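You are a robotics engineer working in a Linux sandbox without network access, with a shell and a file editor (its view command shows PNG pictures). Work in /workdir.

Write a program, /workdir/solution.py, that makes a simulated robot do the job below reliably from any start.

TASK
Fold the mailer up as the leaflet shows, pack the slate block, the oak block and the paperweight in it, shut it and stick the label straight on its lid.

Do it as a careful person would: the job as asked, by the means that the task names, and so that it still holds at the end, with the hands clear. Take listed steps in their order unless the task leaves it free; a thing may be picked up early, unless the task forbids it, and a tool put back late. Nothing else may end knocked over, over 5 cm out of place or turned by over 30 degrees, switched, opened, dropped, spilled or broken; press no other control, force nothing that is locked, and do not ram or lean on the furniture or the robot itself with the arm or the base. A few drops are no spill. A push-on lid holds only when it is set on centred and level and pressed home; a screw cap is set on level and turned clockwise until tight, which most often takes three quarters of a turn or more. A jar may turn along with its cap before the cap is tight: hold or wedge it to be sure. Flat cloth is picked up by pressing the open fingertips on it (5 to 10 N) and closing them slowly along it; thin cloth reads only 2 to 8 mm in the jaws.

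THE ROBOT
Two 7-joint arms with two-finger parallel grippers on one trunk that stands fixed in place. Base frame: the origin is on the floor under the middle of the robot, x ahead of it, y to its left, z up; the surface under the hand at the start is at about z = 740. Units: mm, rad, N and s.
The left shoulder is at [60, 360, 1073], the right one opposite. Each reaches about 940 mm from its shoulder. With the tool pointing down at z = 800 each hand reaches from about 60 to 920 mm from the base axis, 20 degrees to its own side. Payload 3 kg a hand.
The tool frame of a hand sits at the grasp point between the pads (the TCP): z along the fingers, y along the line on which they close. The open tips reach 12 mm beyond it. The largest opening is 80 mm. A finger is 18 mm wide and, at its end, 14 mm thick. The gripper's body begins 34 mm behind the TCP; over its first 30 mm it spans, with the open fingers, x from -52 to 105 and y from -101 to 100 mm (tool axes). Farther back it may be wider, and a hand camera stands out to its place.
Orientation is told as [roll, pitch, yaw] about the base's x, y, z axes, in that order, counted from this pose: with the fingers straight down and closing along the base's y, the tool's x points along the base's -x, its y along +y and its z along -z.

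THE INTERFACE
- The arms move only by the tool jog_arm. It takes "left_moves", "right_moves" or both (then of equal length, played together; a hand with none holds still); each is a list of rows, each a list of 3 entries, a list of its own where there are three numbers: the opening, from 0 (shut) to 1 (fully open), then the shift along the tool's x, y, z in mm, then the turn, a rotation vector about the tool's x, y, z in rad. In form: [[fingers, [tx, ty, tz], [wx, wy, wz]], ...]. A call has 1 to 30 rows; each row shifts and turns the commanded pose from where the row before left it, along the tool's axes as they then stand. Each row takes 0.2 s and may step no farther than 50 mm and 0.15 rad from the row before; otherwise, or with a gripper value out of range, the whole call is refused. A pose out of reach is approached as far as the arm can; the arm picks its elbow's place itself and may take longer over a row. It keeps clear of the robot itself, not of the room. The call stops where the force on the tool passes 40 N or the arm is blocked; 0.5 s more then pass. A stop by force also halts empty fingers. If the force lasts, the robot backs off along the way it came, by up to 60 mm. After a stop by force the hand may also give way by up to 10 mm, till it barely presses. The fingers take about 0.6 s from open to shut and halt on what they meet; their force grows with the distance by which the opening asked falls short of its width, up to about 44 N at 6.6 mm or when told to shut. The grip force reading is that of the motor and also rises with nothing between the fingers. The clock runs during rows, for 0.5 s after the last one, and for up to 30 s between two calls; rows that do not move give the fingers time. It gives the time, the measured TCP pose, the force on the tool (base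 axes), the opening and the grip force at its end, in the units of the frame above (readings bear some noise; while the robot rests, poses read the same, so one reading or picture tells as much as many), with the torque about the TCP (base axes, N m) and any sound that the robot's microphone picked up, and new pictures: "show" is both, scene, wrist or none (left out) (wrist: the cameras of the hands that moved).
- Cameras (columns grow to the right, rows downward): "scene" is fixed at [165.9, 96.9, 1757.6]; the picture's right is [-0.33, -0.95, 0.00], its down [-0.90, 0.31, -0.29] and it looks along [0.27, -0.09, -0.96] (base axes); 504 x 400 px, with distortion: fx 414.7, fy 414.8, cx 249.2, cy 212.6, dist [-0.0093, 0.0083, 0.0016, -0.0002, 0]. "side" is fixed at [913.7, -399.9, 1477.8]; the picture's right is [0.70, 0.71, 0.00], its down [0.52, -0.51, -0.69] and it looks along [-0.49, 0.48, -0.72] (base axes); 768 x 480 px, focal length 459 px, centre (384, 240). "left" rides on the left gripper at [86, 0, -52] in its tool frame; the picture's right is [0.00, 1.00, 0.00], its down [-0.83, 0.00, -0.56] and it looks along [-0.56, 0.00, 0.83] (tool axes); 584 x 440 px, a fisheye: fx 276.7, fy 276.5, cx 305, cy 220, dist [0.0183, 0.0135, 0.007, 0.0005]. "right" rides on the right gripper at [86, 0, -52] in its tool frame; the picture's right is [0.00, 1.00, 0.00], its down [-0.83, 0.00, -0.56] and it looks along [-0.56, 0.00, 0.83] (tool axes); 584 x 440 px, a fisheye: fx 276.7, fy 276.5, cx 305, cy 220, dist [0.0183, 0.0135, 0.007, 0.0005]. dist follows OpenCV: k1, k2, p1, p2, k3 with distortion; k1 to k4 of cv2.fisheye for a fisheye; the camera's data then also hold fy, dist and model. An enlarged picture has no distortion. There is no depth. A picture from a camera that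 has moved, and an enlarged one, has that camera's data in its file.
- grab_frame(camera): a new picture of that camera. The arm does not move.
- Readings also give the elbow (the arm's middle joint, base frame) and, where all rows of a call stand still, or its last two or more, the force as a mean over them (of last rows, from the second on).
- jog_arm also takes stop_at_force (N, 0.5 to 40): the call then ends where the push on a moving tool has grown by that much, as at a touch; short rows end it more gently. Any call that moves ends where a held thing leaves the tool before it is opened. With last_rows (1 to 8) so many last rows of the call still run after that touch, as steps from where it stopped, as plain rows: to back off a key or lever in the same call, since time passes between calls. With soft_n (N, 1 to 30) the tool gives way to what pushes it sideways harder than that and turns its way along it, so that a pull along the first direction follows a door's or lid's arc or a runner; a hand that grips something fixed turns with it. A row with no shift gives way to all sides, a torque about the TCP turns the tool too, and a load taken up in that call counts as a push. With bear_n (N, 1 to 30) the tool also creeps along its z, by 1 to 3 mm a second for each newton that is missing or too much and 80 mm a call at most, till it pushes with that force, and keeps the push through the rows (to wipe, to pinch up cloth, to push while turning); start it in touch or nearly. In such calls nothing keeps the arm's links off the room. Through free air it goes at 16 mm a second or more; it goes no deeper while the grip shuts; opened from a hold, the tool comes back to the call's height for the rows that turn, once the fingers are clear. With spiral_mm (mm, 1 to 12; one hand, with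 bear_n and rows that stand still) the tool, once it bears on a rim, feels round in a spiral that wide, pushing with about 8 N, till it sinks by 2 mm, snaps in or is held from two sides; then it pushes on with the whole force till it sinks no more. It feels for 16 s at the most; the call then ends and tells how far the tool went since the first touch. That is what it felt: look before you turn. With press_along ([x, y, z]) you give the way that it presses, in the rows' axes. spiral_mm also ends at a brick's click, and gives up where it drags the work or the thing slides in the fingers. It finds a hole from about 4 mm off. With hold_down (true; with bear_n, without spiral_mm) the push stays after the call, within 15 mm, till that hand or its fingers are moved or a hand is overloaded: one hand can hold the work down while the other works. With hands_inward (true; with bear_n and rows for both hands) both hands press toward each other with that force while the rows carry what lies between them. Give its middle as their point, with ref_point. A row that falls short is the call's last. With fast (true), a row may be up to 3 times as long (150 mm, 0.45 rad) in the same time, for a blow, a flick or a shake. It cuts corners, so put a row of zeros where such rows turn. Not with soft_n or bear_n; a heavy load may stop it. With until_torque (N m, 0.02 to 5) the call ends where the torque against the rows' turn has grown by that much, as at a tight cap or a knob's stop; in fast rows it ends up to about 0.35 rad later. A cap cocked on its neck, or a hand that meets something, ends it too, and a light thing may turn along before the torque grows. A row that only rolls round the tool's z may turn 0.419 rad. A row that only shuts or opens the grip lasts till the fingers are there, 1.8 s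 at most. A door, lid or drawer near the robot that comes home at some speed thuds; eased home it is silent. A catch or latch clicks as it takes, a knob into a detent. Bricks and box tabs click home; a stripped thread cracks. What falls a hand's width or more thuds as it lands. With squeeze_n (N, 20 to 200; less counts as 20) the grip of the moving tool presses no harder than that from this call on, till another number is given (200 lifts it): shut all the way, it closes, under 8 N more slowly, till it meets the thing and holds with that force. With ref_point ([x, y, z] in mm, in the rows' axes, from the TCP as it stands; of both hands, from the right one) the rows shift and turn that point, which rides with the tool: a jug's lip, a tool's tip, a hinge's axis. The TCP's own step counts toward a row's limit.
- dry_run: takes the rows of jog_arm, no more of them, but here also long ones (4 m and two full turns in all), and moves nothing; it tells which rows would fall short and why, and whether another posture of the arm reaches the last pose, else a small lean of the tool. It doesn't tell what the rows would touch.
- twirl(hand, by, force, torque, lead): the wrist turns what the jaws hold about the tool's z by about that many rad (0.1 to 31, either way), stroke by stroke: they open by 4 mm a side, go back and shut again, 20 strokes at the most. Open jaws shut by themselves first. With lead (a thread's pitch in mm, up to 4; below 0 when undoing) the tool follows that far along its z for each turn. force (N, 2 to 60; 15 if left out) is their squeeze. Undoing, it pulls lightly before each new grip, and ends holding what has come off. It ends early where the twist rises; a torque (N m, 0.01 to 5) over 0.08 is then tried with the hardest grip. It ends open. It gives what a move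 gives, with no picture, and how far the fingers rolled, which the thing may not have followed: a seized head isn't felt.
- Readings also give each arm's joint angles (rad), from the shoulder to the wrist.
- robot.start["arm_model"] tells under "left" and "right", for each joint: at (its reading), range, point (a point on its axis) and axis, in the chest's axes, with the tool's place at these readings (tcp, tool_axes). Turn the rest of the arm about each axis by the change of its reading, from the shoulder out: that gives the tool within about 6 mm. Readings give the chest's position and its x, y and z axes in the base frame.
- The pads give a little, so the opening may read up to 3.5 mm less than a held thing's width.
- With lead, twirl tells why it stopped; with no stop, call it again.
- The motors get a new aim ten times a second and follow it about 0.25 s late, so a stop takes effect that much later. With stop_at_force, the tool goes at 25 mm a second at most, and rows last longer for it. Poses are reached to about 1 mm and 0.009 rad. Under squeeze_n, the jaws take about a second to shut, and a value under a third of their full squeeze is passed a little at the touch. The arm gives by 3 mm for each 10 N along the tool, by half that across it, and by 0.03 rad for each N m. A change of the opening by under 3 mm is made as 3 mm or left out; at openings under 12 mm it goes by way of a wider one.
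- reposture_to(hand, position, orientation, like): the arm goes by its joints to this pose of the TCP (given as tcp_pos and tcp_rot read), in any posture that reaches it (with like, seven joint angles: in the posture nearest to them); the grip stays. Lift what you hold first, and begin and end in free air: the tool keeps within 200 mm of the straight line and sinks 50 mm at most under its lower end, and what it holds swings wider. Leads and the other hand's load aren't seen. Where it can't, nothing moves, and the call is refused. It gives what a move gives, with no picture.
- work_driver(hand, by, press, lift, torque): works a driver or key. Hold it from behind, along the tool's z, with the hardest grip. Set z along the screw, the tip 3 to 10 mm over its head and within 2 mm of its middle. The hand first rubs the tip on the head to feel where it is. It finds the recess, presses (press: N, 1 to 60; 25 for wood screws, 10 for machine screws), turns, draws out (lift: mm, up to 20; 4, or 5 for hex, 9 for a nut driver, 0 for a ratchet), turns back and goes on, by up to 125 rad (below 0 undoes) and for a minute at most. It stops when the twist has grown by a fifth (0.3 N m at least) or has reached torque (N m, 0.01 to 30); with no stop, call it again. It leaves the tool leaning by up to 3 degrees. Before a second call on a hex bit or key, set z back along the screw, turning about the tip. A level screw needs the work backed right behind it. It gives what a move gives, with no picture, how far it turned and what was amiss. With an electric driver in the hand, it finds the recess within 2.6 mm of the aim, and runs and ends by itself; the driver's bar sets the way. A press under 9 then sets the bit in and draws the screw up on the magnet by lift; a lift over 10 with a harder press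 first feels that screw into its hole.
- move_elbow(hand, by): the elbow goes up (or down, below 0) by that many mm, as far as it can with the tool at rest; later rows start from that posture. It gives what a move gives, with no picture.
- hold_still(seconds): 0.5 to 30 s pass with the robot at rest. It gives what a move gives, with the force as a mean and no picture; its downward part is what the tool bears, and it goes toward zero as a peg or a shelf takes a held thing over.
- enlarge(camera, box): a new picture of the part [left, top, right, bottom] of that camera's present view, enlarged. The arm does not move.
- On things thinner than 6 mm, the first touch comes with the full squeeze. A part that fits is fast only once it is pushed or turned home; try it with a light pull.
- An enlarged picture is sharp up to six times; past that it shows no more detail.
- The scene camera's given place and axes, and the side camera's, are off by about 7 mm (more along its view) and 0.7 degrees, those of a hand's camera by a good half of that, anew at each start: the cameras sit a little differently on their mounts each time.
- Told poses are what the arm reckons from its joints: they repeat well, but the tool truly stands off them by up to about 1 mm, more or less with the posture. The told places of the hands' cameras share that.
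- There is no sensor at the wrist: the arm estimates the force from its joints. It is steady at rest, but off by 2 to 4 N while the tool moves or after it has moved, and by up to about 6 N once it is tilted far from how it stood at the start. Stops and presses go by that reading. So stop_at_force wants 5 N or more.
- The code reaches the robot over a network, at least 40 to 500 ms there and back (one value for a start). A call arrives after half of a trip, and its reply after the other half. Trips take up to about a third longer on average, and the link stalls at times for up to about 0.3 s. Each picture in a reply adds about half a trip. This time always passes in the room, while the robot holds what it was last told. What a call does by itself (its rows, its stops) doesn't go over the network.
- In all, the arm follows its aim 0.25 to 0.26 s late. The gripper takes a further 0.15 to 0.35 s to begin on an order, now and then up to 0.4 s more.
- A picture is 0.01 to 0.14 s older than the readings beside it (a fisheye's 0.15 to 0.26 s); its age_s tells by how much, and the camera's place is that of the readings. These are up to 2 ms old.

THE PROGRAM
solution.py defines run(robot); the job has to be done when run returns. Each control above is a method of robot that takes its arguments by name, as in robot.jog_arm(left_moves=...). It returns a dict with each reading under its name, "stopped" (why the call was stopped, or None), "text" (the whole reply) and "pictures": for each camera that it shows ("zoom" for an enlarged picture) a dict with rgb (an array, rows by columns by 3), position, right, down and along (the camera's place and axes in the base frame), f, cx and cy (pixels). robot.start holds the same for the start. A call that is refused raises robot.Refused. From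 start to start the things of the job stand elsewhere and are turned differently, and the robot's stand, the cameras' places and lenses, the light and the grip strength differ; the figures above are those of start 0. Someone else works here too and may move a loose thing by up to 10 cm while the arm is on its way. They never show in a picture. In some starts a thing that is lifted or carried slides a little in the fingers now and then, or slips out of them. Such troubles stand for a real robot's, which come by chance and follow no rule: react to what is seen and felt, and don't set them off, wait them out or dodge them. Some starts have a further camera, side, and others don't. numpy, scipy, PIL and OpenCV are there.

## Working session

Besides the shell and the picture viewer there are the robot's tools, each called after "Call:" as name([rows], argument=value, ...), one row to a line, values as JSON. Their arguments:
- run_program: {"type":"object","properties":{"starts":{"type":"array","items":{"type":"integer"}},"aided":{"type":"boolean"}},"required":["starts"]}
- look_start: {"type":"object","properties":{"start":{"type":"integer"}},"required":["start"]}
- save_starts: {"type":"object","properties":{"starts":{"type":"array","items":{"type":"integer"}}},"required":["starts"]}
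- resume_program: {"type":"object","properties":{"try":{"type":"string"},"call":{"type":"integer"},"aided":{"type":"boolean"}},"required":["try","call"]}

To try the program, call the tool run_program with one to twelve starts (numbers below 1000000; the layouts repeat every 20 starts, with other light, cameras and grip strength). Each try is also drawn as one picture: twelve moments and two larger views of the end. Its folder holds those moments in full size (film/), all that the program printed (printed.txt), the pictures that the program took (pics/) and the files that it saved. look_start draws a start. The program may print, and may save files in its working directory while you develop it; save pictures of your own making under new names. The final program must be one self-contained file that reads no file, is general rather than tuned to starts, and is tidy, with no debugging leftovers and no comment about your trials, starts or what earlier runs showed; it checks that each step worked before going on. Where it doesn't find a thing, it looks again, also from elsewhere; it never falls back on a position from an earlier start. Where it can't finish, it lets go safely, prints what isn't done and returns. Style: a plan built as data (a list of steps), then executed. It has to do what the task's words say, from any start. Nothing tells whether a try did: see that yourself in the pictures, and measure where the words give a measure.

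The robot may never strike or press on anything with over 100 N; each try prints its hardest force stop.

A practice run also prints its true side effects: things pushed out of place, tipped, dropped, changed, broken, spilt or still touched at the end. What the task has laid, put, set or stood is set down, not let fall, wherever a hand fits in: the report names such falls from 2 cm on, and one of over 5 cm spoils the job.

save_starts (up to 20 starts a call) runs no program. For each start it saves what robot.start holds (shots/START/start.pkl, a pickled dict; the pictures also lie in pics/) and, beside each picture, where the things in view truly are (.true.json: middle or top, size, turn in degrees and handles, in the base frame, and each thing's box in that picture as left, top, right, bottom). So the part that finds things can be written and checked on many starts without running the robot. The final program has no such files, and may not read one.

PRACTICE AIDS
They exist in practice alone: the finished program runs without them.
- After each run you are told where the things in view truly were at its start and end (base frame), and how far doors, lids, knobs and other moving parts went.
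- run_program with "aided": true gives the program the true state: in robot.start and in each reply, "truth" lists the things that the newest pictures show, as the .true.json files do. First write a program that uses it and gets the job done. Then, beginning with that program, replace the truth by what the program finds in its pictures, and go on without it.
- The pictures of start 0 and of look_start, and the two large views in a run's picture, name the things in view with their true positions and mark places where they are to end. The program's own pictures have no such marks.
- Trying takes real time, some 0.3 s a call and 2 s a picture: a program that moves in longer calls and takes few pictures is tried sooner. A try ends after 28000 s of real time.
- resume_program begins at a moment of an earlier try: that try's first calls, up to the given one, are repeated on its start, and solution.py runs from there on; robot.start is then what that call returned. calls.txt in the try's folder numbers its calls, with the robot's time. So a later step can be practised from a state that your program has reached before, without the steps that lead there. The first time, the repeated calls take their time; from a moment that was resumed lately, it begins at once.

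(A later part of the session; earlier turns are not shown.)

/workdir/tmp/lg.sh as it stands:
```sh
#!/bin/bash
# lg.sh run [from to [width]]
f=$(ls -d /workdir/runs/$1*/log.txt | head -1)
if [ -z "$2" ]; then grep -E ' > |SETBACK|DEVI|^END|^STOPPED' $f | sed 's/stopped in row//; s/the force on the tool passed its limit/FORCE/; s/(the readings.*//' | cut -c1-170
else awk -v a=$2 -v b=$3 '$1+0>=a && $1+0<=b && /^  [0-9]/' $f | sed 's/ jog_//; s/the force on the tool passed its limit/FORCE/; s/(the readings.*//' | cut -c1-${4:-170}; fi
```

```bash
cd /workdir && cat src/60_job.py; cat tmp/dev4.py; cat dev.sh final.sh
```

```text
# ================================================================ carrying plans out

class Job:
    ATTEMPTS = 5

    def __init__(self, robot):
        self.arms = Arms(robot)
        self.linkages = {hand: Linkage(robot.start, hand) for hand in HANDS}
        self.planner, self.eyes = Planner(self.arms, self.linkages), Eyes(self.arms, self.linkages)
        self.world, self.frame, self.posture, self.put_backs = None, BASE, None, {}
        self.offset, self.tare = ({hand: np.zeros(3) for hand in HANDS} for _ in range(2))

    def undone(self):
        return [(stage, task) for stage in JOB for task in stage.tasks if not self.world or not task.done(self.world)]

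    def work(self):
        """Looks, does the first task that is not yet done, and looks again, till none is left."""
        self.world, attempts = self.eyes.survey(self), Counter()
        while self.undone():
            stage, task = self.undone()[0]
            plan = self.planner.next_plan(self.world, stage)
            if not plan or plan.margin < -30:
                raise Setback(f'found no safe way to {task.name}')
            attempts[task.name, plan.name] += 1
            if attempts[task.name, plan.name] > self.ATTEMPTS:
                raise Setback(f'could not {plan.name}')
            try:
                self.execute(plan.steps, plan.postures)
                likely, other = plan.outcome, self.world
            except Setback:
                self.planner.failures[plan.name, plan.way] += 1
                self.let_go()
                likely, other = self.world, plan.outcome
            self.go_to_lookouts(likely)
            self.world = self.eyes.look(self, likely, other)

    def execute(self, steps, postures=None):
        self.put_backs = {}
        for index, step in enumerate(steps):
            self.posture = postures.get(index) if postures else None
            getattr(self, type(step).__name__.lower())(*step)

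    def let_go(self):
        """Draws the empty hands back, sets down what the others hold, and draws them back too."""
        def withdraw(hand):
            clear = self.arms.aim[hand]
            if not (self.world and self.world.carries_label(hand)):
                clear = opened(clear, max(clear[2], min(self.arms.width(hand) + 8, FULL)))
            for pose, speed in ((clear, 5), (backed(clear, 60), 10), (raised_to(backed(clear, 60), HIGH), 25)):
                self.arms.go({hand: [pose]}, speed)

        loaded = {hand: (frame, steps) for hand, (frame, steps) in self.put_backs.items() if self.arms.holds(hand)}
        for hand in sorted(HANDS, key=self.arms.holds):
            for _ in range(3):
                try:
                    if hand in loaded:
                        self.frame, steps = loaded.pop(hand)
                        self.execute(steps)
                    if self.arms.aim[hand][0][2] < TABLE + HIGH - 1:
                        withdraw(hand)
                    break
                except Setback:
                    continue

    def go_to_lookouts(self, world, roll=0):
        """A hand that cannot get to its lookout stays where it is."""
        for hand in HANDS:
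            pose, (position, axes, _) = lookout(hand, world.mailer, roll), self.arms.aim[hand]
            if np.linalg.norm(position - BASE.points(pose[0])) > 20 or abs(axes - pose[1]).max() > .3:
                steps = [Within(BASE), Reach(hand, opened(pose, 0) if world.carries_label(hand) else pose, HIGH)]
                postures = Rehearsal(steps, self.arms.aim).choose(self.linkages, self.arms.joints(), world.fixtures(), cKDTree([Z]))[1]
                with suppress(Setback):
                    self.execute(steps if postures else [], postures)

    # ------------------------------------------------------------ one method for each kind of step

    def within(self, place):
        self.frame = place

    aloof = within

    def reach(self, hand, pose, height):
        goal, now = self.frame.pose(pose), self.arms.aim[hand]
        self.offset[hand] = np.zeros(3)
        if now[0][2] < TABLE + height - 1:
            self.arms.go({hand: [raised_to(now, height)]})
        start = raised_to(now, height), self.arms.joints()[hand]
        stops = [(self.linkages[hand].tool_pose(posture), posture) for posture in self.linkages[hand].stations(start[1], self.posture)]
        for before, stop in zip([start, *stops], [*stops, (raised_to(goal, height), self.posture)]):
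            try:
                self.arms.swing(hand, *stop)
            except Setback:
                self.arms.swing(hand, *before)
                raise
        if goal[0][2] < TABLE + height - 1 or abs(goal[2] - now[2]) > 1:
            easing = [shifted(goal, z=z) for z in (60, 35, 15, 0) if z == 0 or goal[0][2] + z < TABLE + height]
            self.arms.go({hand: [raised_to(goal, height), *easing]})

    def move(self, paths, speed, options=()):
        return self.arms.go({hand: [self.frame.pose(shifted(pose, *self.offset[hand])) for pose in path]
                             for hand, path in paths.items()}, speed, **dict(options))

    def touch(self, hand, pose):
        self.tare[hand] = self.push(hand)
        if not self.move({hand: [shifted(pose, z=-8)]}, 2.5, {'stop_at_force': 5}):
            raise Setback(f'the {hand} hand felt nothing under it')
        self.offset[hand][2] = self.frame.local(self.arms.pose(hand)[0])[2] - pose[0][2]

    def press(self, hand, force):
        for _ in range(4):
            lack = force - (self.push(hand) - self.tare[hand])
            if abs(lack).max() > 2.5:
                step = self.frame.axes @ np.clip(lack / (5, 5, 3), -5, 5)
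                self.arms.go({hand: [shifted(self.arms.aim[hand], *step)]}, 2)

    def wait(self, seconds):
        self.arms.call('hold_still', seconds=seconds)

    def call(self, function):
        function(self)

    def putback(self, hand, steps):
        self.put_backs[hand] = self.frame, steps

    # ------------------------------------------------------------ for the steps that sense

    def push(self, hand):
        return self.arms.push(hand) @ self.frame.axes

    def glance_at_block(self, hand, name):
        """Looks at the block from just above it, and aims at where it is now."""
        seen = self.eyes.block_under(hand, name, self.frame)
        if seen:
            self.world = replace(self.world, blocks={**self.world.blocks, name: seen})
        if not seen or seen.distance(self.frame) > 12 or abs(self.frame.turn_to(seen)) > 12:
            raise Setback(f'the {name} is not where it was')
        self.frame = seen

    def glance_at_label(self, hand):
        seen = self.eyes.label_under(hand, self.frame)
        if not seen or seen.distance(self.frame) > 20 or abs(self.frame.turn_to(seen)) > 10:
            self.world = replace(self.world, feeder=NOWHERE)
            raise Setback('the label is not where it was')
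        self.frame = seen.seen_from(self.frame.side)

    def check_feeder(self, hand):
        if self.eyes.label_under(hand, self.frame):
            raise Setback('the label stayed on the feeder')


def run(robot):
    job = Job(robot)
    try:
        job.work()
    except Setback as setback:
        job.let_go()
        print(f'Stopped: {setback}. Not done:', ', '.join(task.name for _, task in job.undone()))


# ---------------------------------------------------------------- development harness (logging only; the truth is never used to act)
np.set_printoptions(precision=1, suppress=True, linewidth=200)
import time, pickle
def things(r):
    t = r.get('truth') or []
    if isinstance(t, dict): t = t['things']
    return {x['name']: x for x in t}
def place_of(t): return Place(*t['centre'][:2], t['yaw'])
SHORT = {'left':'l','right':'r','front':'F','back':'B','wall':'','ear':'e','outer':'O','inner':'I','top':'T','lid':'L','wing':'w','tuck':'K','flap':'','mailer':''}
KEY = {'F': 'front', 'B': 'back', 'L': 'lid', 'K': 'tuck'}
for c, s in (('r', 1), ('l', -1)):
    KEY.update({c + 'Fe': ('front ear', s), c + 'Be': ('back ear', s), c + 'O': ('outer', s), c + 'T': ('rim', s), c + 'I': ('inner', s), c + 'Lw': ('wing', s)})
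YEK = {v: k for k, v in KEY.items()}
def short(r): return {''.join(SHORT.get(w, w) for w in n.split()): x['now'] for n, x in things(r).items() if 'now' in x and n.startswith('mailer')}
def brief(a): return ' '.join(f'{YEK[k]}={v:.0f}' for k, v in a.items() if k in YEK and abs(v) > 2.5 and not (abs(v - 90) < 4 and isinstance(k, tuple) and k[0] != 'wing' and a.get(('inner', k[1]), 0) > 80 and k[0] != 'inner'))
def pl(p): return f'({p.x:.0f},{p.y:.0f},{wrapped(p.yaw):.0f})' if p else None
LOG = open('log.txt', 'w')
def log(*a): print(*a, file=LOG, flush=True)
LOUD = [False]
def say(*a):
    log(*a)
    if LOUD[0]: print(*a)
_call = Arms.call
CALLS, LINK, THINGS, STEP, JOBS, RECORDS = [0], {}, {}, [''], [], []
def call(self, name, **kw):
    before = self.joints(); poses = {h: self.pose(h) for h in HANDS}; CALLS[0] += 1; began = time.time()
    try: _call(self, name, **kw)
    except Setback as e: log(f'  {CALLS[0]} {STEP[0]} REFUSED {e}'); raise
    THINGS.update(things(self.last))
    if name == 'grab_frame': return
    for h in HANDS:
        q = np.array(kw['like']) if kw.get('hand') == h and 'like' in kw else None
        if kw.get(h + '_moves') and not self.last['stopped']:
            (p, R), q = poses[h], before[h]
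            for o, d, w in kw[h + '_moves']:
                p = p + R @ d; R = R @ Rotation.from_rotvec(w).as_matrix(); q = LINK[h].follow(q[None], p, R)[0][0]
        if q is not None and abs(q - self.joints()[h]).max() > .3:
            log(f"   DEVIATES {CALLS[0]} {name} {h} from {before[h].round(2).tolist()} model {q.round(2).tolist()} real {self.joints()[h].round(2).tolist()}")
    notes = [l for l in self.last['text'].split('\n') if not l.startswith(('t:', 'left_', 'right_', 'chest', 'stopped in', 'left joints', 'right joints', 'truth', 'picture', 'stops so far')) and l.strip()]
    m = things(self.last).get('mailer'); w = JOBS[0].world; ref = place_of(THINGS['mailer']) if 'mailer' in THINGS else w.mailer if w else BASE
    log(f"  {CALLS[0]} {STEP[0]} {name[:4]} t={self.last['t']:.0f} " + (f"SLOW{time.time() - began:.0f} " if time.time() - began > 8 else '') + (f"[{brief({KEY[k]: v for k, v in short(self.last).items()})}] m{np.round(m['centre']).astype(int).tolist()},{m['yaw']:.0f},{m['tilt']} " if m else '')
        + ' '.join(f"{h[0]}{np.round(self.push(h)).astype(int).tolist()}w{self.width(h):.0f}" + (f"@{ref.local(self.pose(h)[0]).round(1).tolist()}" if kw.get(h + '_moves') else '') for h in HANDS).replace(', ', ',') + (' NOTE ' + ' / '.join(notes)[:200] if notes else ''))
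Arms.call = call
def execute(self, steps, postures=None):
    self.put_backs = {}
    for index, step in enumerate(steps):
        self.posture = postures.get(index) if postures else None; STEP[0] = f'{index}{type(step).__name__[0]}'
        try: getattr(self, type(step).__name__.lower())(*step)
        except Setback as e:
            say(f'   SETBACK call {CALLS[0]} step {STEP[0]}: {str(e)[:150]}'); raise
Job.execute = execute
_rehearse, _next = Planner.rehearse, Planner.next_plan
WAYS = {}
def rehearse(self, world, task, way, at_least):
    plan = _rehearse(self, world, task, way, at_least); WAYS[id(plan.steps)] = ','.join(str(v)[:1] if isinstance(v, str) else str(v) for v in way.values()); WAYS['n'] = WAYS.get('n', 0) + 1; return plan
def next_plan(self, world, stage):
    pickle.dump(dict(world=plain(world), errors=JOBS[0].eyes.errors), open(f'w{CALLS[0]}.pkl', 'wb'))
    t = time.process_time(); WAYS.clear(); plan = _next(self, world, stage)
    if plan:
        to = pl(plan.outcome.mailer) if plan.name.startswith('slide') else [pl(p) for n, p in plan.outcome.blocks.items() if n in plan.name] if 'aside' in plan.name else ''
        err = ''
        if 'mailer' in THINGS:
            T = place_of(THINGS['mailer']); d = T.local(world.mailer.origin)[:2]
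            if np.hypot(*d) > 2 or abs(T.turn_to(world.mailer)) > 1.2: err = f' ERR{d.round(1).tolist()},{T.turn_to(world.mailer):.1f}'
        say(f"{CALLS[0]} t={self.arms.last['t']:.0f} {pl(world.mailer)}{err} [{brief(world.angles)}] > {plan.name} {to} {WAYS[id(plan.steps)]} m={plan.margin:.0f} ({WAYS['n']}r {time.process_time() - t:.0f}s)")
        if plan.margin < 14:
            class J: arms, linkages = self.arms, self.linkages
            for line in explain(J, plan.steps, plan.postures, world.fixtures(), cKDTree(world.mailer.points(mailer_points(world.angles)))): log('      ', line)
            log('       hands vs boxes', [round(float(clearance(plan.reach, [b]))) for b in world.fixtures()])
    return plan
Planner.rehearse, Planner.next_plan = rehearse, next_plan
def plain(w):
    def p(v): return ('place', v.x, v.y, v.yaw, v is NOWHERE) if isinstance(v, Place) else {k: p(x) for k, x in v.items()} if isinstance(v, dict) else v
    return {k: p(v) for k, v in vars(w).items()}
def unplain(d):
    def p(v): return (NOWHERE if v[4] else Place(*v[1:4])) if isinstance(v, tuple) and v[:1] == ('place',) else {k: p(x) for k, x in v.items()} if isinstance(v, dict) else v
    w = World(**p(d)); w.leaflet = Place(w.leaflet.x, w.leaflet.y, w.leaflet.yaw, lean=LEAFLET_LEAN); return w
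_views, _interpret, _look = Eyes.views, interpret, Eyes.look
def views(self, cameras=CAMERAS):
    pics = {}
    out = []
    for c in cameras:
        out += _views(self, [c]); p = dict(self.arms.last['pictures'][c]); p.pop('rgb', None); p['call'] = CALLS[0]; pics[c] = p
    RECORDS.append(dict(tag='views', pics=pics, joints=self.arms.joints(), widths={h: self.arms.width(h) for h in HANDS}, things=dict(THINGS), errors=dict(self.errors), step=STEP[0], frame=(JOBS[0].frame.x, JOBS[0].frame.y, JOBS[0].frame.yaw)))
    pickle.dump(RECORDS, open('looks.pkl', 'wb'))
    return out
def interpret(views, likely, other, strict):
    RECORDS[-1].update(likely=plain(likely), other=plain(other), count=len(views)); pickle.dump(RECORDS, open('looks.pkl', 'wb'))
    try: w = _interpret(views, likely, other, strict)
    except Setback as e: say(f'   SETBACK look {len(RECORDS) - 1}: {e}'); raise
    log(f'   look {len(RECORDS) - 1}', {n[0]: pl(p) for n, p in w.blocks.items()}, 'feeder', pl(w.feeder), f'filled {w.filled:.0f}', 'label', pl(w.label), {n[0]: pl(place_of(THINGS[n])) for n in (*BLOCKS, 'label') if n in THINGS} or '')
    return w
Eyes.views = views
def noted(name):
    f = getattr(Eyes, name)
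    def g(self, *a):
        seen = f(self, *a); n = a[1] if len(a) > 2 else 'label'
        log(f'   {name} {len(RECORDS) - 1}', pl(a[-1]), '->', pl(seen), pl(place_of(THINGS[n])) if n in THINGS else ''); return seen
    setattr(Eyes, name, g)
noted('block_under'); noted('label_under')
_init = Job.__init__
def init(self, robot):
    if 'arm_model' not in robot.start: robot.start['arm_model'] = pickle.loads(MODEL)
    _init(self, robot); LINK.update(self.linkages); THINGS.update(things(robot.start)); JOBS[:] = [self]
Job.__init__ = init
#!/bin/bash
cd /workdir; cat src/[1-6]*.py tmp/dev4.py tmp/model.py "$@" > solution.py
#!/bin/bash
cd /workdir; cat src/[1-6]*.py > solution.py
```

```bash
cd /workdir && for s in 100 109 111; do echo == $s; tmp/lg.sh 088_start$s; done
```

```text
== 100
24 t=31 (356,134,-65) [] > loosen the front wall  1,l,r,0 m=25 (1r 0s)
54 t=98 (356,135,-65) [F=15] > raise the front wall  1,l,r,0,1 m=24 (1r 0s)
81 t=153 (358,134,-65) [F=82] > move the slate block aside ['(630,-220,0)'] r,0,140.0 m=25 (7r 3s)
101 t=186 (358,135,-65) [F=82] > move the paperweight aside ['(730,-245,0)'] r,180,140.0 m=25 (7r 3s)
121 t=218 (358,135,-65) [F=82] > slide the mailer (460,-5,-90) -1,r m=25 (5r 3s)
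137 t=246 (459,-5,-90) [F=82] > raise the back wall  -1,r,l m=20 (1r 1s)
180 t=329 (452,-7,-90) [F=82 B=79 L=3] > slide the mailer (475,70,-78) -1,r m=25 (20r 7s)
195 t=358 (473,70,-78) [F=82 B=77 L=3] > fold the right ears in  1,l,r m=25 (3r 1s)
233 t=428 (473,70,-78) [F=82 B=64 rFe=87 rBe=87] > raise the right side  1,l,r m=21 (2r 1s)
256 t=468 (473,70,-78) [F=82 B=65 rFe=87 rBe=87 rO=37] > roll the right side in  1,l,r m=25 (1r 0s)
303 t=550 (473,70,-78) [F=89 B=89 rI=90] > slide the mailer (490,30,-90) -1,r m=25 (7r 3s)
317 t=573 (488,30,-90) [F=89 B=89 rI=90] > fold the left ears in  -1,r,l m=23 (3r 1s)
355 t=645 (487,30,-90) [F=89 B=89 rI=90 lFe=87 lBe=87] > raise the left side  -1,r,l m=25 (2r 1s)
377 t=686 (487,29,-90) [F=89 B=89 rI=90 lFe=87 lBe=87 lO=37] > roll the left side in  -1,r,l m=25 (1r 0s)
413 t=753 (485,30,-90) [F=89 B=89 rI=90 lI=90] > pack the slate block  r,180,140.0 m=16 (184r 14s)
   SETBACK call 421 step 10M: the jaws lost what they held
430 t=794 (485,30,-91) [F=89 B=89 rI=90 lI=90] > move the slate block aside ['(430,-245,0)'] r,270,140.0 m=15 (25r 1s)
448 t=818 (486,30,-90) [F=89 B=89 rI=90 lI=90] > pack the slate block  r,180,300.0 m=16 (35r 6s)
470 t=862 (486,31,-91) [F=89 B=89 rI=90 lI=90] > pack the oak block  r,180,300.0 m=14 (26r 4s)
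   SETBACK call 479 step 12M: the jaws lost what they held
488 t=899 (486,31,-91) [F=89 B=89 rI=90 lI=90] > pack the paperweight  r,180,140.0 m=15 (17r 3s)
   SETBACK call 500 step 15C: the paperweight did not go in
   SETBACK call 501 step 1M:  19 (right hand): FORCE at 54 N 
510 t=946 (624,-71,-62) [F=89 B=89 rI=90 lI=90] > move the paperweight aside ['(730,-245,0)'] r,270,140.0 m=24 (12r 1s)
529 t=973 (624,-71,-62) [F=89 B=89 rI=90 lI=90] > move the paperweight aside ['(730,-245,0)'] r,270,140.0 m=25 (9r 0s)
548 t=1001 (624,-71,-62) [F=89 B=89 rI=90 lI=90] > move the paperweight aside ['(730,-245,0)'] r,270,140.0 m=25 (9r 0s)
567 t=1028 (624,-71,-62) [F=89 B=89 rI=90 lI=90] > move the paperweight aside ['(730,-245,0)'] r,270,140.0 m=25 (9r 0s)
586 t=1055 (624,-71,-62) [F=89 B=89 rI=90 lI=90] > move the paperweight aside ['(730,-245,0)'] r,270,140.0 m=25 (9r 1s)
605 t=1082 (624,-71,-62) [F=89 B=89 rI=90 lI=90] > move the paperweight aside ['(730,-245,0)'] r,270,140.0 m=25 (9r 0s)
== 109
22 t=33 (356,194,-97) [] > loosen the front wall  1,l,r,0 m=25 (1r 0s)
52 t=108 (356,195,-97) [F=14] > raise the front wall  1,l,r,0,1 m=25 (1r 0s)
81 t=170 (357,194,-96) [F=82] > move the slate block aside ['(680,505,0)'] l,90,140.0 m=24 (29r 6s)
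100 t=210 (357,194,-96) [F=82] > move the oak block aside ['(255,-120,0)'] r,180,140.0 m=25 (23r 5s)
120 t=250 (357,194,-96) [F=82] > slide the mailer (370,95,-90) -1,r m=25 (21r 5s)
135 t=280 (369,97,-89) [F=82] > raise the back wall  1,l,r m=13 (2r 1s)
180 t=372 (364,99,-90) [F=82 B=82 K=-5] > move the paperweight aside ['(580,330,0)'] l,0,140.0 m=25 (50r 13s)
199 t=419 (364,99,-90) [F=82 B=83] > slide the mailer (475,140,-78) -1,r m=-1 (41r 10s)
214 t=455 (475,141,-78) [F=82 B=81] > fold the right ears in  1,l,r m=19 (3r 1s)
252 t=531 (476,142,-77) [F=82 B=66 rFe=87 rBe=87] > raise the right side  1,l,r m=11 (2r 1s)
275 t=575 (476,142,-77) [F=82 B=66 L=3 rFe=87 rBe=87 rO=40] > roll the right side in  1,l,r m=18 (1r 0s)
313 t=648 (474,142,-76) [F=89 B=89 rI=90] > move the paperweight aside ['(530,-145,0)'] l,180,300.0 m=6 (195r 33s)
336 t=719 (474,141,-76) [F=89 B=89 rI=90] > slide the mailer (460,100,-78) -1,r m=25 (39r 8s)
350 t=752 (461,100,-78) [F=89 B=89 rI=90] > fold the left ears in  -1,r,l m=18 (3r 1s)
386 t=828 (461,101,-77) [F=89 B=89 rI=90 lFe=87 lBe=87] > slide the mailer (460,100,-78) -1,r m=25 (29r 4s)
400 t=853 (460,101,-77) [F=89 B=89 rI=90 lFe=87 lBe=87] > raise the left side  -1,r,l m=25 (2r 1s)
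421 t=894 (461,101,-77) [F=89 B=89 rI=90 lFe=87 lBe=87 lO=38] > roll the left side in  -1,r,l m=7 (1r 0s)
449 t=949 (461,101,-77) [F=89 B=89 L=4 rI=90 lI=90] > slide the mailer (520,70,-90) -1,r m=25 (986r 84s)
463 t=999 (520,70,-90) [F=89 B=89 L=3 rI=90 lI=90] > pack the slate block  l,0,140.0 m=10 (28r 4s)
   SETBACK call 466 step 2C: the slate block is not where it was
474 t=1020 (520,70,-90) [F=89 B=89 L=3 rI=90 lI=90] > pack the slate block  l,0,300.0 m=10 (42r 5s)
   SETBACK call 477 step 2C: the slate block is not where it was
485 t=1042 (520,70,-90) [F=89 B=89 L=3 rI=90 lI=90] > pack the slate block  l,0,300.0 m=0 (28r 4s)
   SETBACK call 488 step 2C: the slate block is not where it was
496 t=1063 (520,70,-90) [F=89 B=89 L=3 rI=90 lI=90] > pack the slate block  l,0,140.0 m=0 (28r 4s)
   SETBACK call 499 step 2C: the slate block is not where it was
507 t=1085 (520,70,-90) [F=89 B=89 L=3 rI=90 lI=90] > pack the slate block  l,0,140.0 m=-10 (187r 30s)
   SETBACK call 510 step 2C: the slate block is not where it was
518 t=1132 (520,70,-90) [F=89 B=89 L=3 rI=90 lI=90] > pack the slate block  l,0,300.0 m=-10 (21r 4s)
== 111
24 t=36 (351,244,-115) [] > loosen the front wall  1,l,r,0 m=25 (1r 0s)
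53 t=111 (350,244,-114) [F=8] > raise the front wall  1,l,r,25,1 m=25 (9r 2s)
82 t=176 (350,243,-114) [F=82] > move the slate block aside ['(605,-145,0)'] r,0,140.0 m=25 (9r 4s)
   SETBACK call 88 step 6C: the right jaws shut to 0 mm
96 t=203 (350,243,-114) [F=82] > move the slate block aside ['(605,-145,0)'] r,180,140.0 m=25 (6r 3s)
118 t=245 (350,243,-114) [F=82] > move the oak block aside ['(305,-95,0)'] r,0,140.0 m=25 (5r 3s)
137 t=279 (350,243,-114) [F=82] > move the paperweight aside ['(780,480,0)'] l,0,140.0 m=22 (20r 4s)
158 t=320 (350,244,-114) [F=82] > slide the mailer (460,95,-90) -1,r m=24 (4r 3s)
174 t=354 (460,94,-90) [F=82] > raise the back wall  -1,r,l m=20 (1r 1s)
217 t=445 (455,94,-89) [F=82 B=80 L=3] > slide the mailer (475,170,-78) -1,r m=21 (38r 8s)
231 t=477 (475,169,-78) [F=82 B=77] > slide the mailer (475,140,-78) -1,r m=25 (34r 7s)
245 t=507 (475,140,-78) [F=82 B=76] > fold the right ears in  1,l,r m=18 (3r 1s)
283 t=587 (475,140,-78) [F=82 B=65 rFe=87 rBe=87] > raise the right side  1,l,r m=11 (2r 1s)
306 t=632 (475,140,-78) [F=82 B=66 rFe=87 rBe=87 rO=38] > roll the right side in  1,l,r m=18 (1r 0s)
343 t=706 (474,138,-77) [F=89 B=89 rI=90] > slide the mailer (550,100,-78) -1,r m=25 (102r 33s)
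357 t=758 (550,100,-78) [F=89 B=89 rI=90] > fold the left ears in  -1,r,l m=-17 (3r 1s)
   SETBACK call 364 step 5R:  9 (left hand): FORCE at 40 N 
377 t=799 (550,100,-78) [F=89 B=89 K=3 rI=90 lBe=-3] > slide the mailer (490,70,-90) -1,r m=25 (83r 24s)
391 t=846 (489,70,-90) [F=89 B=89 rI=90 lBe=-3] > fold the left ears in  -1,r,l m=1 (3r 1s)
   DEVIATES 420 reposture_to left from [-2.26, 0.59, 2.26, 2.61, 0.24, 0.98, 0.04] model [-2.4, 0.76, 2.42, 2.69, -0.24, 0.96, -1.07] real [-2.31, 0.74, 2.33, 2.66, -0.15
   SETBACK call 421 step 26R: stopped (left hand): the arm was blocked (forearm on something outside); the commanded pose is now the measured one
   DEVIATES 425 reposture_to left from [-2.27, 0.59, 2.27, 2.61, 0.25, 0.98, 0.03] model [-2.26, 0.86, 2.29, 2.68, -0.39, 1.0, -0.94] real [-2.25, 0.7, 2.26, 2.64, -0.03,
   SETBACK call 426 step 1R: stopped (left hand): the arm was blocked (forearm on something outside); the commanded pose is now the measured one
431 t=928 (489,71,-90) [F=89 B=89 rI=90 lFe=11 lBe=47] > slide the mailer (550,100,-78) 1,l m=13 (108r 31s)
445 t=979 (550,99,-78) [F=89 B=89 rI=90 lFe=11 lBe=47] > slide the mailer (490,70,-90) -1,r m=25 (92r 28s)
459 t=1030 (490,70,-90) [F=89 B=89 rI=90 lFe=11 lBe=47] > fold the left ears in  -1,r,l m=-9 (3r 1s)
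   DEVIATES 488 reposture_to left from [-2.27, 0.58, 2.27, 2.62, 0.25, 0.97, 0.03] model [-2.4, 0.76, 2.42, 2.69, -0.24, 0.96, -1.07] real [-2.31, 0.74, 2.33, 2.66, -0.15
   SETBACK call 489 step 26R: stopped (left hand): the arm was blocked; the commanded pose is now the measured one
   DEVIATES 493 reposture_to left from [-2.27, 0.58, 2.26, 2.61, 0.26, 0.97, 0.02] model [-2.26, 0.86, 2.29, 2.68, -0.39, 1.0, -0.94] real [-2.29, 0.68, 2.31, 2.64, 0.02,
   SETBACK call 494 step 1R: stopped (left hand): the arm was blocked (forearm on something outside); the commanded pose is now the measured one
499 t=1114 (489,71,-90) [F=89 B=89 rI=90 lFe=10 lBe=45] > slide the mailer (550,100,-78) 1,l m=12 (93r 27s)
513 t=1164 (550,100,-78) [F=89 B=89 rI=90 lFe=10 lBe=45] > slide the mailer (490,70,-90) -1,r m=25 (92r 26s)
```

```bash
cd /workdir && for s in 115 116 119; do echo == $s; tmp/lg.sh 088_start$s; done
```

```text
== 115
   SETBACK look 3: the label feeder is not to be seen
   SETBACK look 4: the label feeder is not to be seen
   SETBACK look 5: the label feeder is not to be seen
== 116
20 t=36 (526,27,-2) [] > move the slate block aside ['(430,-250,0)'] r,90,140.0 m=25 (4r 1s)
41 t=95 (526,27,-2) [] > loosen the front wall  1,l,r,0 m=25 (1r 0s)
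71 t=164 (526,28,-2) [F=15] > raise the front wall  1,l,r,0,1 m=23 (1r 0s)
100 t=235 (526,29,-1) [F=82] > move the slate block aside ['(355,-250,0)'] r,90,140.0 m=25 (7r 3s)
122 t=281 (526,29,-1) [F=82] > move the oak block aside ['(630,-275,0)'] r,90,140.0 m=25 (7r 3s)
142 t=325 (526,29,-1) [F=82] > move the paperweight aside ['(480,375,0)'] l,0,140.0 m=25 (9r 2s)
   SETBACK call 145 step 1R: reposture_to was refused: it found no way there; nothing moved
149 t=338 (526,29,-1) [F=82] > move the paperweight aside ['(480,375,0)'] l,0,300.0 m=25 (17r 4s)
   SETBACK call 152 step 1R: reposture_to was refused: it found no way there; nothing moved
156 t=352 (526,29,-1) [F=82] > move the paperweight aside ['(480,375,0)'] l,0,300.0 m=15 (20r 5s)
   SETBACK call 159 step 1R: reposture_to was refused: it found no way there; nothing moved
163 t=368 (526,29,-1) [F=82] > move the paperweight aside ['(480,375,0)'] l,0,140.0 m=15 (20r 5s)
   SETBACK call 166 step 1R: reposture_to was refused: it found no way there; nothing moved
170 t=383 (526,29,-1) [F=82] > move the paperweight aside ['(480,375,0)'] l,0,140.0 m=5 (45r 9s)
   SETBACK call 173 step 1R: reposture_to was refused: it found no way there; nothing moved
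177 t=403 (526,29,-1) [F=82] > move the paperweight aside ['(480,375,0)'] l,0,300.0 m=5 (30r 6s)
== 119
22 t=30 (380,52,-72) [] > loosen the front wall  1,l,r,0 m=23 (1r 0s)
52 t=97 (379,52,-72) [F=14] > raise the front wall  1,l,r,0,-1 m=25 (5r 1s)
   SETBACK call 63 step 5M:  8 (right hand): FORCE at 40 N 
77 t=141 (379,52,-72) [F=14] > raise the front wall  -1,r,l,0,-1 m=24 (8r 2s)
   SETBACK call 84 step 2R: a pose was out of reach
98 t=181 (379,52,-72) [F=14] > raise the front wall  1,l,r,25,-1 m=25 (13r 4s)
   SETBACK call 110 step 5M:  8 (right hand): FORCE at 40 N 
124 t=229 (379,52,-72) [F=14] > raise the front wall  -1,r,l,25,-1 m=25 (16r 4s)
   SETBACK call 131 step 2R: a pose was out of reach
145 t=272 (379,52,-72) [F=14] > raise the front wall  1,l,r,25,1 m=18 (16r 4s)
174 t=332 (381,53,-71) [F=82] > move the slate block aside ['(630,-225,0)'] r,180,140.0 m=25 (8r 4s)
   SETBACK call 181 step 8M: the jaws lost what they held
189 t=359 (381,53,-71) [F=82] > move the slate block aside ['(630,-225,0)'] r,90,140.0 m=25 (8r 4s)
209 t=398 (381,53,-71) [F=82] > move the oak block aside ['(730,-250,0)'] r,0,140.0 m=25 (6r 3s)
228 t=431 (381,53,-71) [F=82] > slide the mailer (460,-10,-90) -1,r m=25 (5r 3s)
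242 t=455 (459,-10,-90) [F=82] > raise the back wall  -1,r,l m=20 (1r 1s)
   SETBACK call 252 step 9M: the jaws lost what they held
266 t=494 (478,-27,-88) [F=68] > raise the front wall  -1,r,l,0,1 m=25 (5r 2s)
```

```bash
cd /workdir && tmp/lg.sh 088_start100 413 512 230; grep -E 'look |_under' runs/088_start100/log.txt | tail -22
```

```text
  414 1R repo t=770 [rT=89 lT=93 rBe=89 rO=90] m[486, 30, 741],-90,0 l[0,0,0]w80 r[1,-1,2]w80
  415 1R t=773 [rI=90 B=89] m[486, 30, 741],-90,0 l[0,-1,1]w80 r[2,0,1]w58@[250.1,144.3,140.8]
  417 3M t=774 [rI=90 B=89] m[486, 30, 741],-90,0 l[0,0,0]w80 r[0,0,1]w58@[247.9,142.8,44.6]
  418 4M t=776 [rI=90 B=89] m[486, 30, 741],-90,0 l[0,0,0]w80 r[0,-1,1]w58@[248.1,143.0,19.9]
  419 5M t=778 [rI=90 B=89] m[486, 30, 741],-90,0 l[0,0,0]w80 r[1,-1,2]w34@[247.9,142.6,20.1]
  420 8M t=779 [rI=90 B=89] m[486, 30, 741],-90,0 l[0,-1,1]w80 r[0,1,3]w34@[247.9,142.5,139.3]
  421 10M t=783 [rI=90 F=89 B=89] m[486, 30, 741],-90,0 l[0,-1,1]w80 r[-1,0,2]w0@[120.4,-61.5,139.9] NOTE heard: thud
  422 10M t=784 [rI=90 F=89 B=89] m[486, 30, 741],-90,0 l[0,-1,1]w80 r[0,0,2]w8@[120.3,-61.6,139.8]
  423 10M t=786 [rI=90 F=89 B=89] m[486, 30, 741],-90,0 l[0,-1,1]w80 r[0,0,1]w8@[120.6,-62.1,200.0]
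  424 10M t=788 [rI=90 F=89] m[486, 30, 741],-90,0 l[0,-1,1]w80 r[0,0,3]w8@[120.7,-62.4,300.4]
  425 1R repo t=790 [rI=90 lT=93] m[486, 30, 741],-90,0 l[-1,1,1]w80 r[2,-2,1]w8
  426 1R repo t=792 [lT=93 rT=89 lFe=90] m[486, 30, 741],-90,0 l[1,-1,1]w80 r[1,-2,2]w8
  427 1R t=794 [lT=93 rT=89 lFe=90] m[486, 30, 741],-90,0 l[1,-1,1]w80 r[1,-2,2]w80@[320.1,-56.3,319.7]
  431 1R repo t=799 [rI=90 F=89] m[486, 30, 741],-90,0 l[0,-1,1]w80 r[1,0,2]w80
  432 1R t=801 [rI=90 F=89 B=89] m[486, 30, 741],-90,0 l[0,0,0]w80 r[1,1,2]w80@[151.1,-63.7,139.8]
  434 3M t=802 [rI=90 F=89 B=89 lFe=90] m[486, 30, 741],-90,0 l[0,-1,2]w80 r[2,-1,1]w80@[151.2,-62.8,45.3]
  435 4M t=804 [rI=90 F=89 B=89 lFe=90] m[486, 30, 741],-90,0 l[0,0,2]w80 r[1,0,-1]w80@[151.4,-62.5,20.2]
  436 5M t=806 [rI=90 F=89 B=89 lFe=90] m[486, 30, 741],-90,0 l[0,0,2]w80 r[1,-1,-1]w70@[151.5,-62.5,20.2]
  437 8M t=808 [rI=90 F=89 B=89] m[486, 30, 741],-90,0 l[0,0,2]w80 r[2,0,2]w70@[151.4,-62.4,139.6]
  438 10M t=810 [rI=90 F=89 B=89] m[486, 30, 741],-90,0 l[1,-1,0]w80 r[1,1,3]w70@[275.5,-56.0,44.7]
  439 11M t=811 [rI=90 F=89 B=89] m[486, 30, 741],-90,0 l[0,-1,0]w80 r[1,2,3]w70@[275.5,-56.2,26.1]
  440 12T t=812 [rI=90 F=89 B=89] m[486, 30, 741],-90,0 l[0,-1,0]w80 r[1,0,4]w70@[275.5,-55.6,20.0]
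  441 13M t=813 [rI=90 F=89 B=89] m[486, 30, 741],-90,0 l[0,-1,0]w80 r[0,1,4]w70@[274.7,-56.7,20.7]
  442 14M t=814 [rI=90 F=89 B=89] m[486, 30, 741],-90,0 l[0,-1,0]w80 r[0,1,3]w80@[274.5,-56.3,20.6]
  443 15M t=815 [rI=90 F=89] m[486, 30, 741],-90,0 l[1,-1,0]w80 r[-1,-1,2]w80@[274.6,-56.0,60.3]
  444 17R t=817 [lT=93 rI=90] m[486, 30, 741],-90,0 l[0,0,0]w80 r[1,1,1]w80@[274.4,-55.7,299.9]
  445 17R repo t=818 [lT=93 rT=89 lFe=90] m[486, 30, 741],-90,0 l[0,-1,0]w80 r[1,-3,2]w80
  449 1R repo t=828 [rT=89 lT=93 rFe=89] m[486, 30, 741],-90,0 l[1,-1,1]w80 r[1,0,3]w80
  450 1R repo t=830 [lT=93 rI=90] m[486, 30, 741],-90,0 l[0,0,1]w80 r[1,1,1]w80
  451 1R t=832 [rI=90] m[486, 30, 741],-90,0 l[1,-1,1]w80 r[1,0,1]w58@[274.9,-55.7,140.3]
  453 3M t=834 [rI=90 F=89 B=89] m[486, 30, 741],-90,0 l[1,0,0]w80 r[0,1,2]w58@[274.3,-57.1,44.9]
  454 4M t=836 [rI=90 F=89 B=89] m[486, 30, 741],-90,0 l[1,0,0]w80 r[0,1,3]w58@[274.5,-57.4,19.7]
  455 5M t=837 [rI=90 F=89 B=89] m[486, 30, 741],-90,0 l[1,0,0]w80 r[0,1,3]w34@[274.5,-57.4,19.8]
  456 8M t=840 [lT=93 rI=90] m[486, 30, 741],-90,0 l[0,-1,0]w80 r[0,-1,4]w34@[274.3,-57.8,300.1]
  457 10M t=844 [F=89 rT=89 lI=86] m[486, 30, 741],-90,0 l[0,0,1]w80 r[1,1,2]w34@[-40.4,-60.2,299.7]
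  458 12M t=846 [lI=86 F=89 B=89] m[486, 30, 741],-90,0 l[0,-1,0]w80 r[0,0,2]w34@[-39.6,-6.2,104.2]
  459 13M t=848 [lI=86 F=89 B=89 rI=90] m[486, 30, 741],-90,0 l[1,-1,0]w80 r[1,1,2]w34@[-39.5,-6.1,42.8]
  460 14T t=850 [lI=86 F=89 B=89 rI=90] m[486, 31, 741],-90,0 l[1,-1,0]w80 r[2,0,4]w34@[-38.0,-5.7,35.7]
  461 16M t=851 [lI=86 F=89 B=89 rI=90] m[486, 31, 741],-90,0 l[1,-1,0]w80 r[2,1,5]w34@[-37.9,-6.7,36.6]
  462 17M t=852 [lI=86 F=89 B=89 rI=90] m[486, 31, 741],-90,0 l[1,-1,0]w80 r[2,1,4]w38@[-37.9,-6.8,37.2]
  463 18M t=854 [lI=86 F=89 B=89] m[486, 31, 741],-90,0 l[1,-1,0]w80 r[1,0,4]w38@[-38.2,-7.1,110.1]
  464 20R t=856 [rT=89 lI=86 F=89] m[486, 31, 741],-90,0 l[1,-1,0]w80 r[-1,0,2]w38@[-38.0,-6.7,299.4]
  465 20R repo t=858 [rI=90 lT=93] m[486, 31, 741],-90,0 l[1,-1,0]w80 r[1,-1,1]w38
  466 20R repo t=860 [lT=93 rT=89 lFe=89] m[486, 31, 741],-90,0 l[2,-1,0]w80 r[0,-1,3]w38
  467 20R t=862 [lT=93 rT=89 lFe=89] m[486, 31, 741],-90,0 l[2,-1,0]w80 r[0,-2,3]w80@[320.7,-56.0,320.1]
  471 1R repo t=870 [lT=93 rT=89 rBe=89 lFe=89 lO=90] m[486, 31, 741],-90,0 l[0,-1,0]w80 r[0,1,1]w80
  472 1R t=873 [rI=90 B=89] m[486, 31, 741],-90,0 l[1,0,1]w80 r[2,1,1]w68@[180.8,219.8,139.6]
  474 3M t=874 [rI=90 B=89] m[486, 31, 741],-90,0 l[1,0,1]w80 r[2,0,0]w68@[180.7,221.4,47.5]
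  475 4M t=876 [rI=90 B=89] m[486, 31, 741],-90,0 l[1,0,1]w80 r[-1,0,0]w68@[180.8,221.0,22.1]
  476 5M t=878 [rI=90 B=89] m[486, 31, 741],-90,0 l[1,-1,1]w80 r[0,0,0]w43@[180.7,220.9,22.3]
  477 8M t=881 [lT=93 rT=89 rBe=89 lFe=89 lO=90] m[486, 31, 741],-90,0 l[0,0,1]w80 r[0,0,4]w43@[181.0,220.6,300.8]
  478 10M t=886 [lT=93 F=89 rI=90] m[486, 31, 741],-90,0 l[0,-1,2]w80 r[2,1,2]w43@[17.5,-60.6,300.8]
  479 12M t=888 [F=89 lT=93 rI=90 B=89] m[486, 31, 741],-90,0 l[1,-1,1]w80 r[1,-2,1]w0@[17.3,-34.4,162.8] NOTE heard: thud
  480 12M t=889 [F=89 lT=93 rI=90 B=89] m[486, 31, 741],-90,0 l[1,-1,1]w80 r[1,-2,2]w8@[17.4,-34.3,162.6]
  481 12M t=890 [F=89 lT=93 rI=90] m[486, 31, 741],-90,0 l[1,-1,2]w80 r[2,1,4]w8@[17.2,-34.7,223.0]
  482 12M t=892 [lT=93 F=89 rI=90] m[486, 31, 741],-90,0 l[1,-1,1]w80 r[2,0,2]w8@[17.0,-34.7,300.1]
  483 1R repo t=894 [rI=90 lT=93] m[486, 31, 741],-90,0 l[0,-1,1]w80 r[2,-2,2]w8
  484 1R repo t=897 [lT=93 rT=89 lFe=90] m[486, 31, 741],-90,0 l[0,-1,0]w80 r[0,-2,2]w8
  485 1R t=899 [lT=93 rT=89 lFe=90] m[486, 31, 741],-90,0 l[0,-1,0]w80 r[0,-2,2]w80@[320.9,-56.0,320.1]
  489 1R repo t=911 [lI=86] m[486, 31, 741],-90,0 l[1,-1,1]w80 r[2,0,4]w80
  490 1R repo t=913 [lI=86] m[486, 31, 741],-90,0 l[1,-1,1]w80 r[0,1,-1]w80
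  491 1R t=915 [rI=90 lT=93] m[486, 31, 741],-90,0 l[0,0,1]w80 r[2,0,1]w64@[275.6,243.9,139.7]
  493 3M t=916 [rI=90 lT=93] m[486, 31, 741],-90,0 l[0,-1,0]w80 r[1,1,2]w64@[274.2,242.7,47.7]
  494 4M t=918 [rI=90 lT=93] m[486, 31, 741],-90,0 l[0,-1,1]w80 r[0,0,1]w64@[274.2,242.5,22.1]
  495 5M t=920 [rI=90 lT=93] m[486, 31, 741],-90,0 l[0,-1,1]w80 r[-1,-1,1]w40@[274.4,242.5,22.2]
  496 8M t=922 [rI=90 lT=93] m[486, 31, 741],-90,0 l[0,-1,0]w80 r[2,1,4]w40@[274.4,241.7,140.2]
  497 10M t=927 [F=89 rI=90 lT=93] m[486, 31, 741],-90,0 l[0,0,1]w80 r[2,-1,4]w39@[34.1,-61.7,140.2]
  498 12M t=928 [rI=90 F=89 B=89] m[486, 31, 741],-90,0 l[0,0,0]w80 r[2,0,4]w39@[36.0,-7.0,104.8]
  499 13M t=930 [rI=90 F=89 B=89 lI=86] m[486, 31, 741],-90,0 l[0,0,1]w80 r[0,-2,-2]w39@[34.9,-6.7,45.3]
  500 14T t=931 [rI=90 F=89 B=89 lI=86] m[486, 31, 741],-90,0 l[0,0,1]w80 r[0,0,2]w39@[34.9,-6.5,45.4]
  501 1M t=936 [rI=91 B=91 F=89] m[625, -73, 742],-61,0 l[0,-1,1]w80 r[2,-2,-3]w39@[204.4,20.4,102.1]
  502 1M t=937 [rI=91 B=91 F=89] m[624, -72, 741],-61,0 l[-1,-1,0]w80 r[0,0,1]w47@[209.7,17.9,101.3]
  503 1M t=939 [rI=91 B=91 F=89] m[624, -72, 741],-61,0 l[0,-1,1]w80 r[1,-1,3]w47@[214.7,12.5,160.2]
  504 1M t=941 [rI=91 B=91] m[624, -72, 741],-61,0 l[0,-2,1]w80 r[2,0,3]w47@[213.5,13.7,298.3]
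  505 1R repo t=943 [rI=91] m[624, -72, 741],-61,0 l[1,-1,2]w80 r[1,0,1]w47
  506 1R repo t=945 [rT=88 F=89 rFe=90] m[624, -72, 741],-61,0 l[0,-2,2]w80 r[0,-1,3]w47
  507 1R t=946 [rT=88 F=89 rFe=90] m[624, -72, 741],-61,0 l[0,-2,2]w80 r[1,0,4]w80@[96.9,-275.6,320.1]
  511 1R repo t=952 [rI=91 B=91] m[624, -72, 741],-61,0 l[0,0,1]w80 r[0,0,2]w80
  512 1R t=954 [rI=91 B=91 F=89] m[624, -72, 741],-61,0 l[0,0,0]w80 r[2,2,4]w76@[210.7,17.2,140.6]
   look 18 {'s': '(630,-220,0)', 'o': '(706,-150,36)', 'p': '(730,-245,0)'} feeder (547,407,-72) filled 550 label None {'s': '(629,-219,-180)', 'o': '(707,-151,-143)', 'p': '(729,-245,-180)', 'l': '(548,406,-72)'}
   look 19 {'s': '(630,-220,0)', 'o': '(706,-150,36)', 'p': '(730,-245,0)'} feeder (547,407,-72) filled 349 label None {'s': '(629,-219,-180)', 'o': '(707,-151,-143)', 'p': '(729,-245,-180)', 'l': '(548,406,-72)'}
   block_under 20 (630,-220,0) -> (629,-218,0) (629,-219,-180)
   look 21 {'s': '(423,-121,-1)', 'o': '(706,-150,36)', 'p': '(730,-245,0)'} feeder (547,407,-72) filled 620 label None {'s': '(423,-122,179)', 'o': '(707,-151,-143)', 'p': '(729,-245,-180)', 'l': '(548,406,-72)'}
   block_under 22 (423,-121,-1) -> (424,-121,-1) (423,-122,179)
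   look 23 {'s': '(430,-245,0)', 'o': '(706,-150,36)', 'p': '(730,-245,0)'} feeder (547,407,-72) filled 466 label None {'s': '(429,-246,-180)', 'o': '(707,-151,-143)', 'p': '(729,-245,-180)', 'l': '(548,406,-72)'}
   block_under 24 (430,-245,0) -> (429,-244,-0) (429,-246,-180)
   look 25 {'o': '(706,-150,36)', 'p': '(730,-245,0)'} feeder (547,407,-72) filled 3129 label None {'s': '(479,70,-180)', 'o': '(707,-151,-143)', 'p': '(729,-245,-180)', 'l': '(548,406,-72)'}
   block_under 26 (706,-150,36) -> (707,-150,37) (707,-151,-143)
   look 27 {'p': '(730,-245,0)'} feeder (547,407,-72) filled 6007 label None {'s': '(479,70,179)', 'o': '(487,10,25)', 'p': '(729,-245,-180)', 'l': '(548,406,-72)'}
   block_under 28 (730,-245,0) -> (729,-243,-0) (729,-245,-180)
   look 29 {'p': '(742,-248,0)'} feeder (547,407,-72) filled 5659 label None {'s': '(594,-37,-152)', 'o': '(629,-89,49)', 'p': '(742,-248,179)', 'l': '(548,406,-72)'}
   block_under 30 (742,-248,0) -> (742,-248,-1) (742,-248,179)
   look 31 {'p': '(730,-245,0)'} feeder (547,407,-72) filled 5664 label None {'s': '(594,-37,-152)', 'o': '(629,-89,49)', 'p': '(729,-246,-180)', 'l': '(548,406,-72)'}
   block_under 32 (730,-245,0) -> (729,-245,-0) (729,-246,-180)
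   look 33 {'p': '(729,-245,-0)'} feeder (547,407,-72) filled 5636 label None {'s': '(594,-37,-152)', 'o': '(629,-89,49)', 'p': '(729,-244,-180)', 'l': '(548,406,-72)'}
   block_under 34 (729,-245,-0) -> (728,-243,0) (729,-244,-180)
   look 35 {'p': '(730,-245,0)'} feeder (547,407,-72) filled 5715 label None {'s': '(594,-37,-152)', 'o': '(629,-89,49)', 'p': '(730,-246,-180)', 'l': '(548,406,-72)'}
   block_under 36 (730,-245,0) -> (730,-245,-0) (730,-246,-180)
   look 37 {'p': '(730,-245,0)'} feeder (547,407,-72) filled 5647 label None {'s': '(594,-37,-152)', 'o': '(629,-89,49)', 'p': '(730,-246,-180)', 'l': '(548,406,-72)'}
   block_under 38 (730,-245,0) -> (729,-246,-0) (730,-246,-180)
   look 39 {'p': '(729,-246,-0)'} feeder (547,407,-72) filled 5645 label None {'s': '(594,-37,-152)', 'o': '(629,-89,49)', 'p': '(729,-245,-180)', 'l': '(548,406,-72)'}
```

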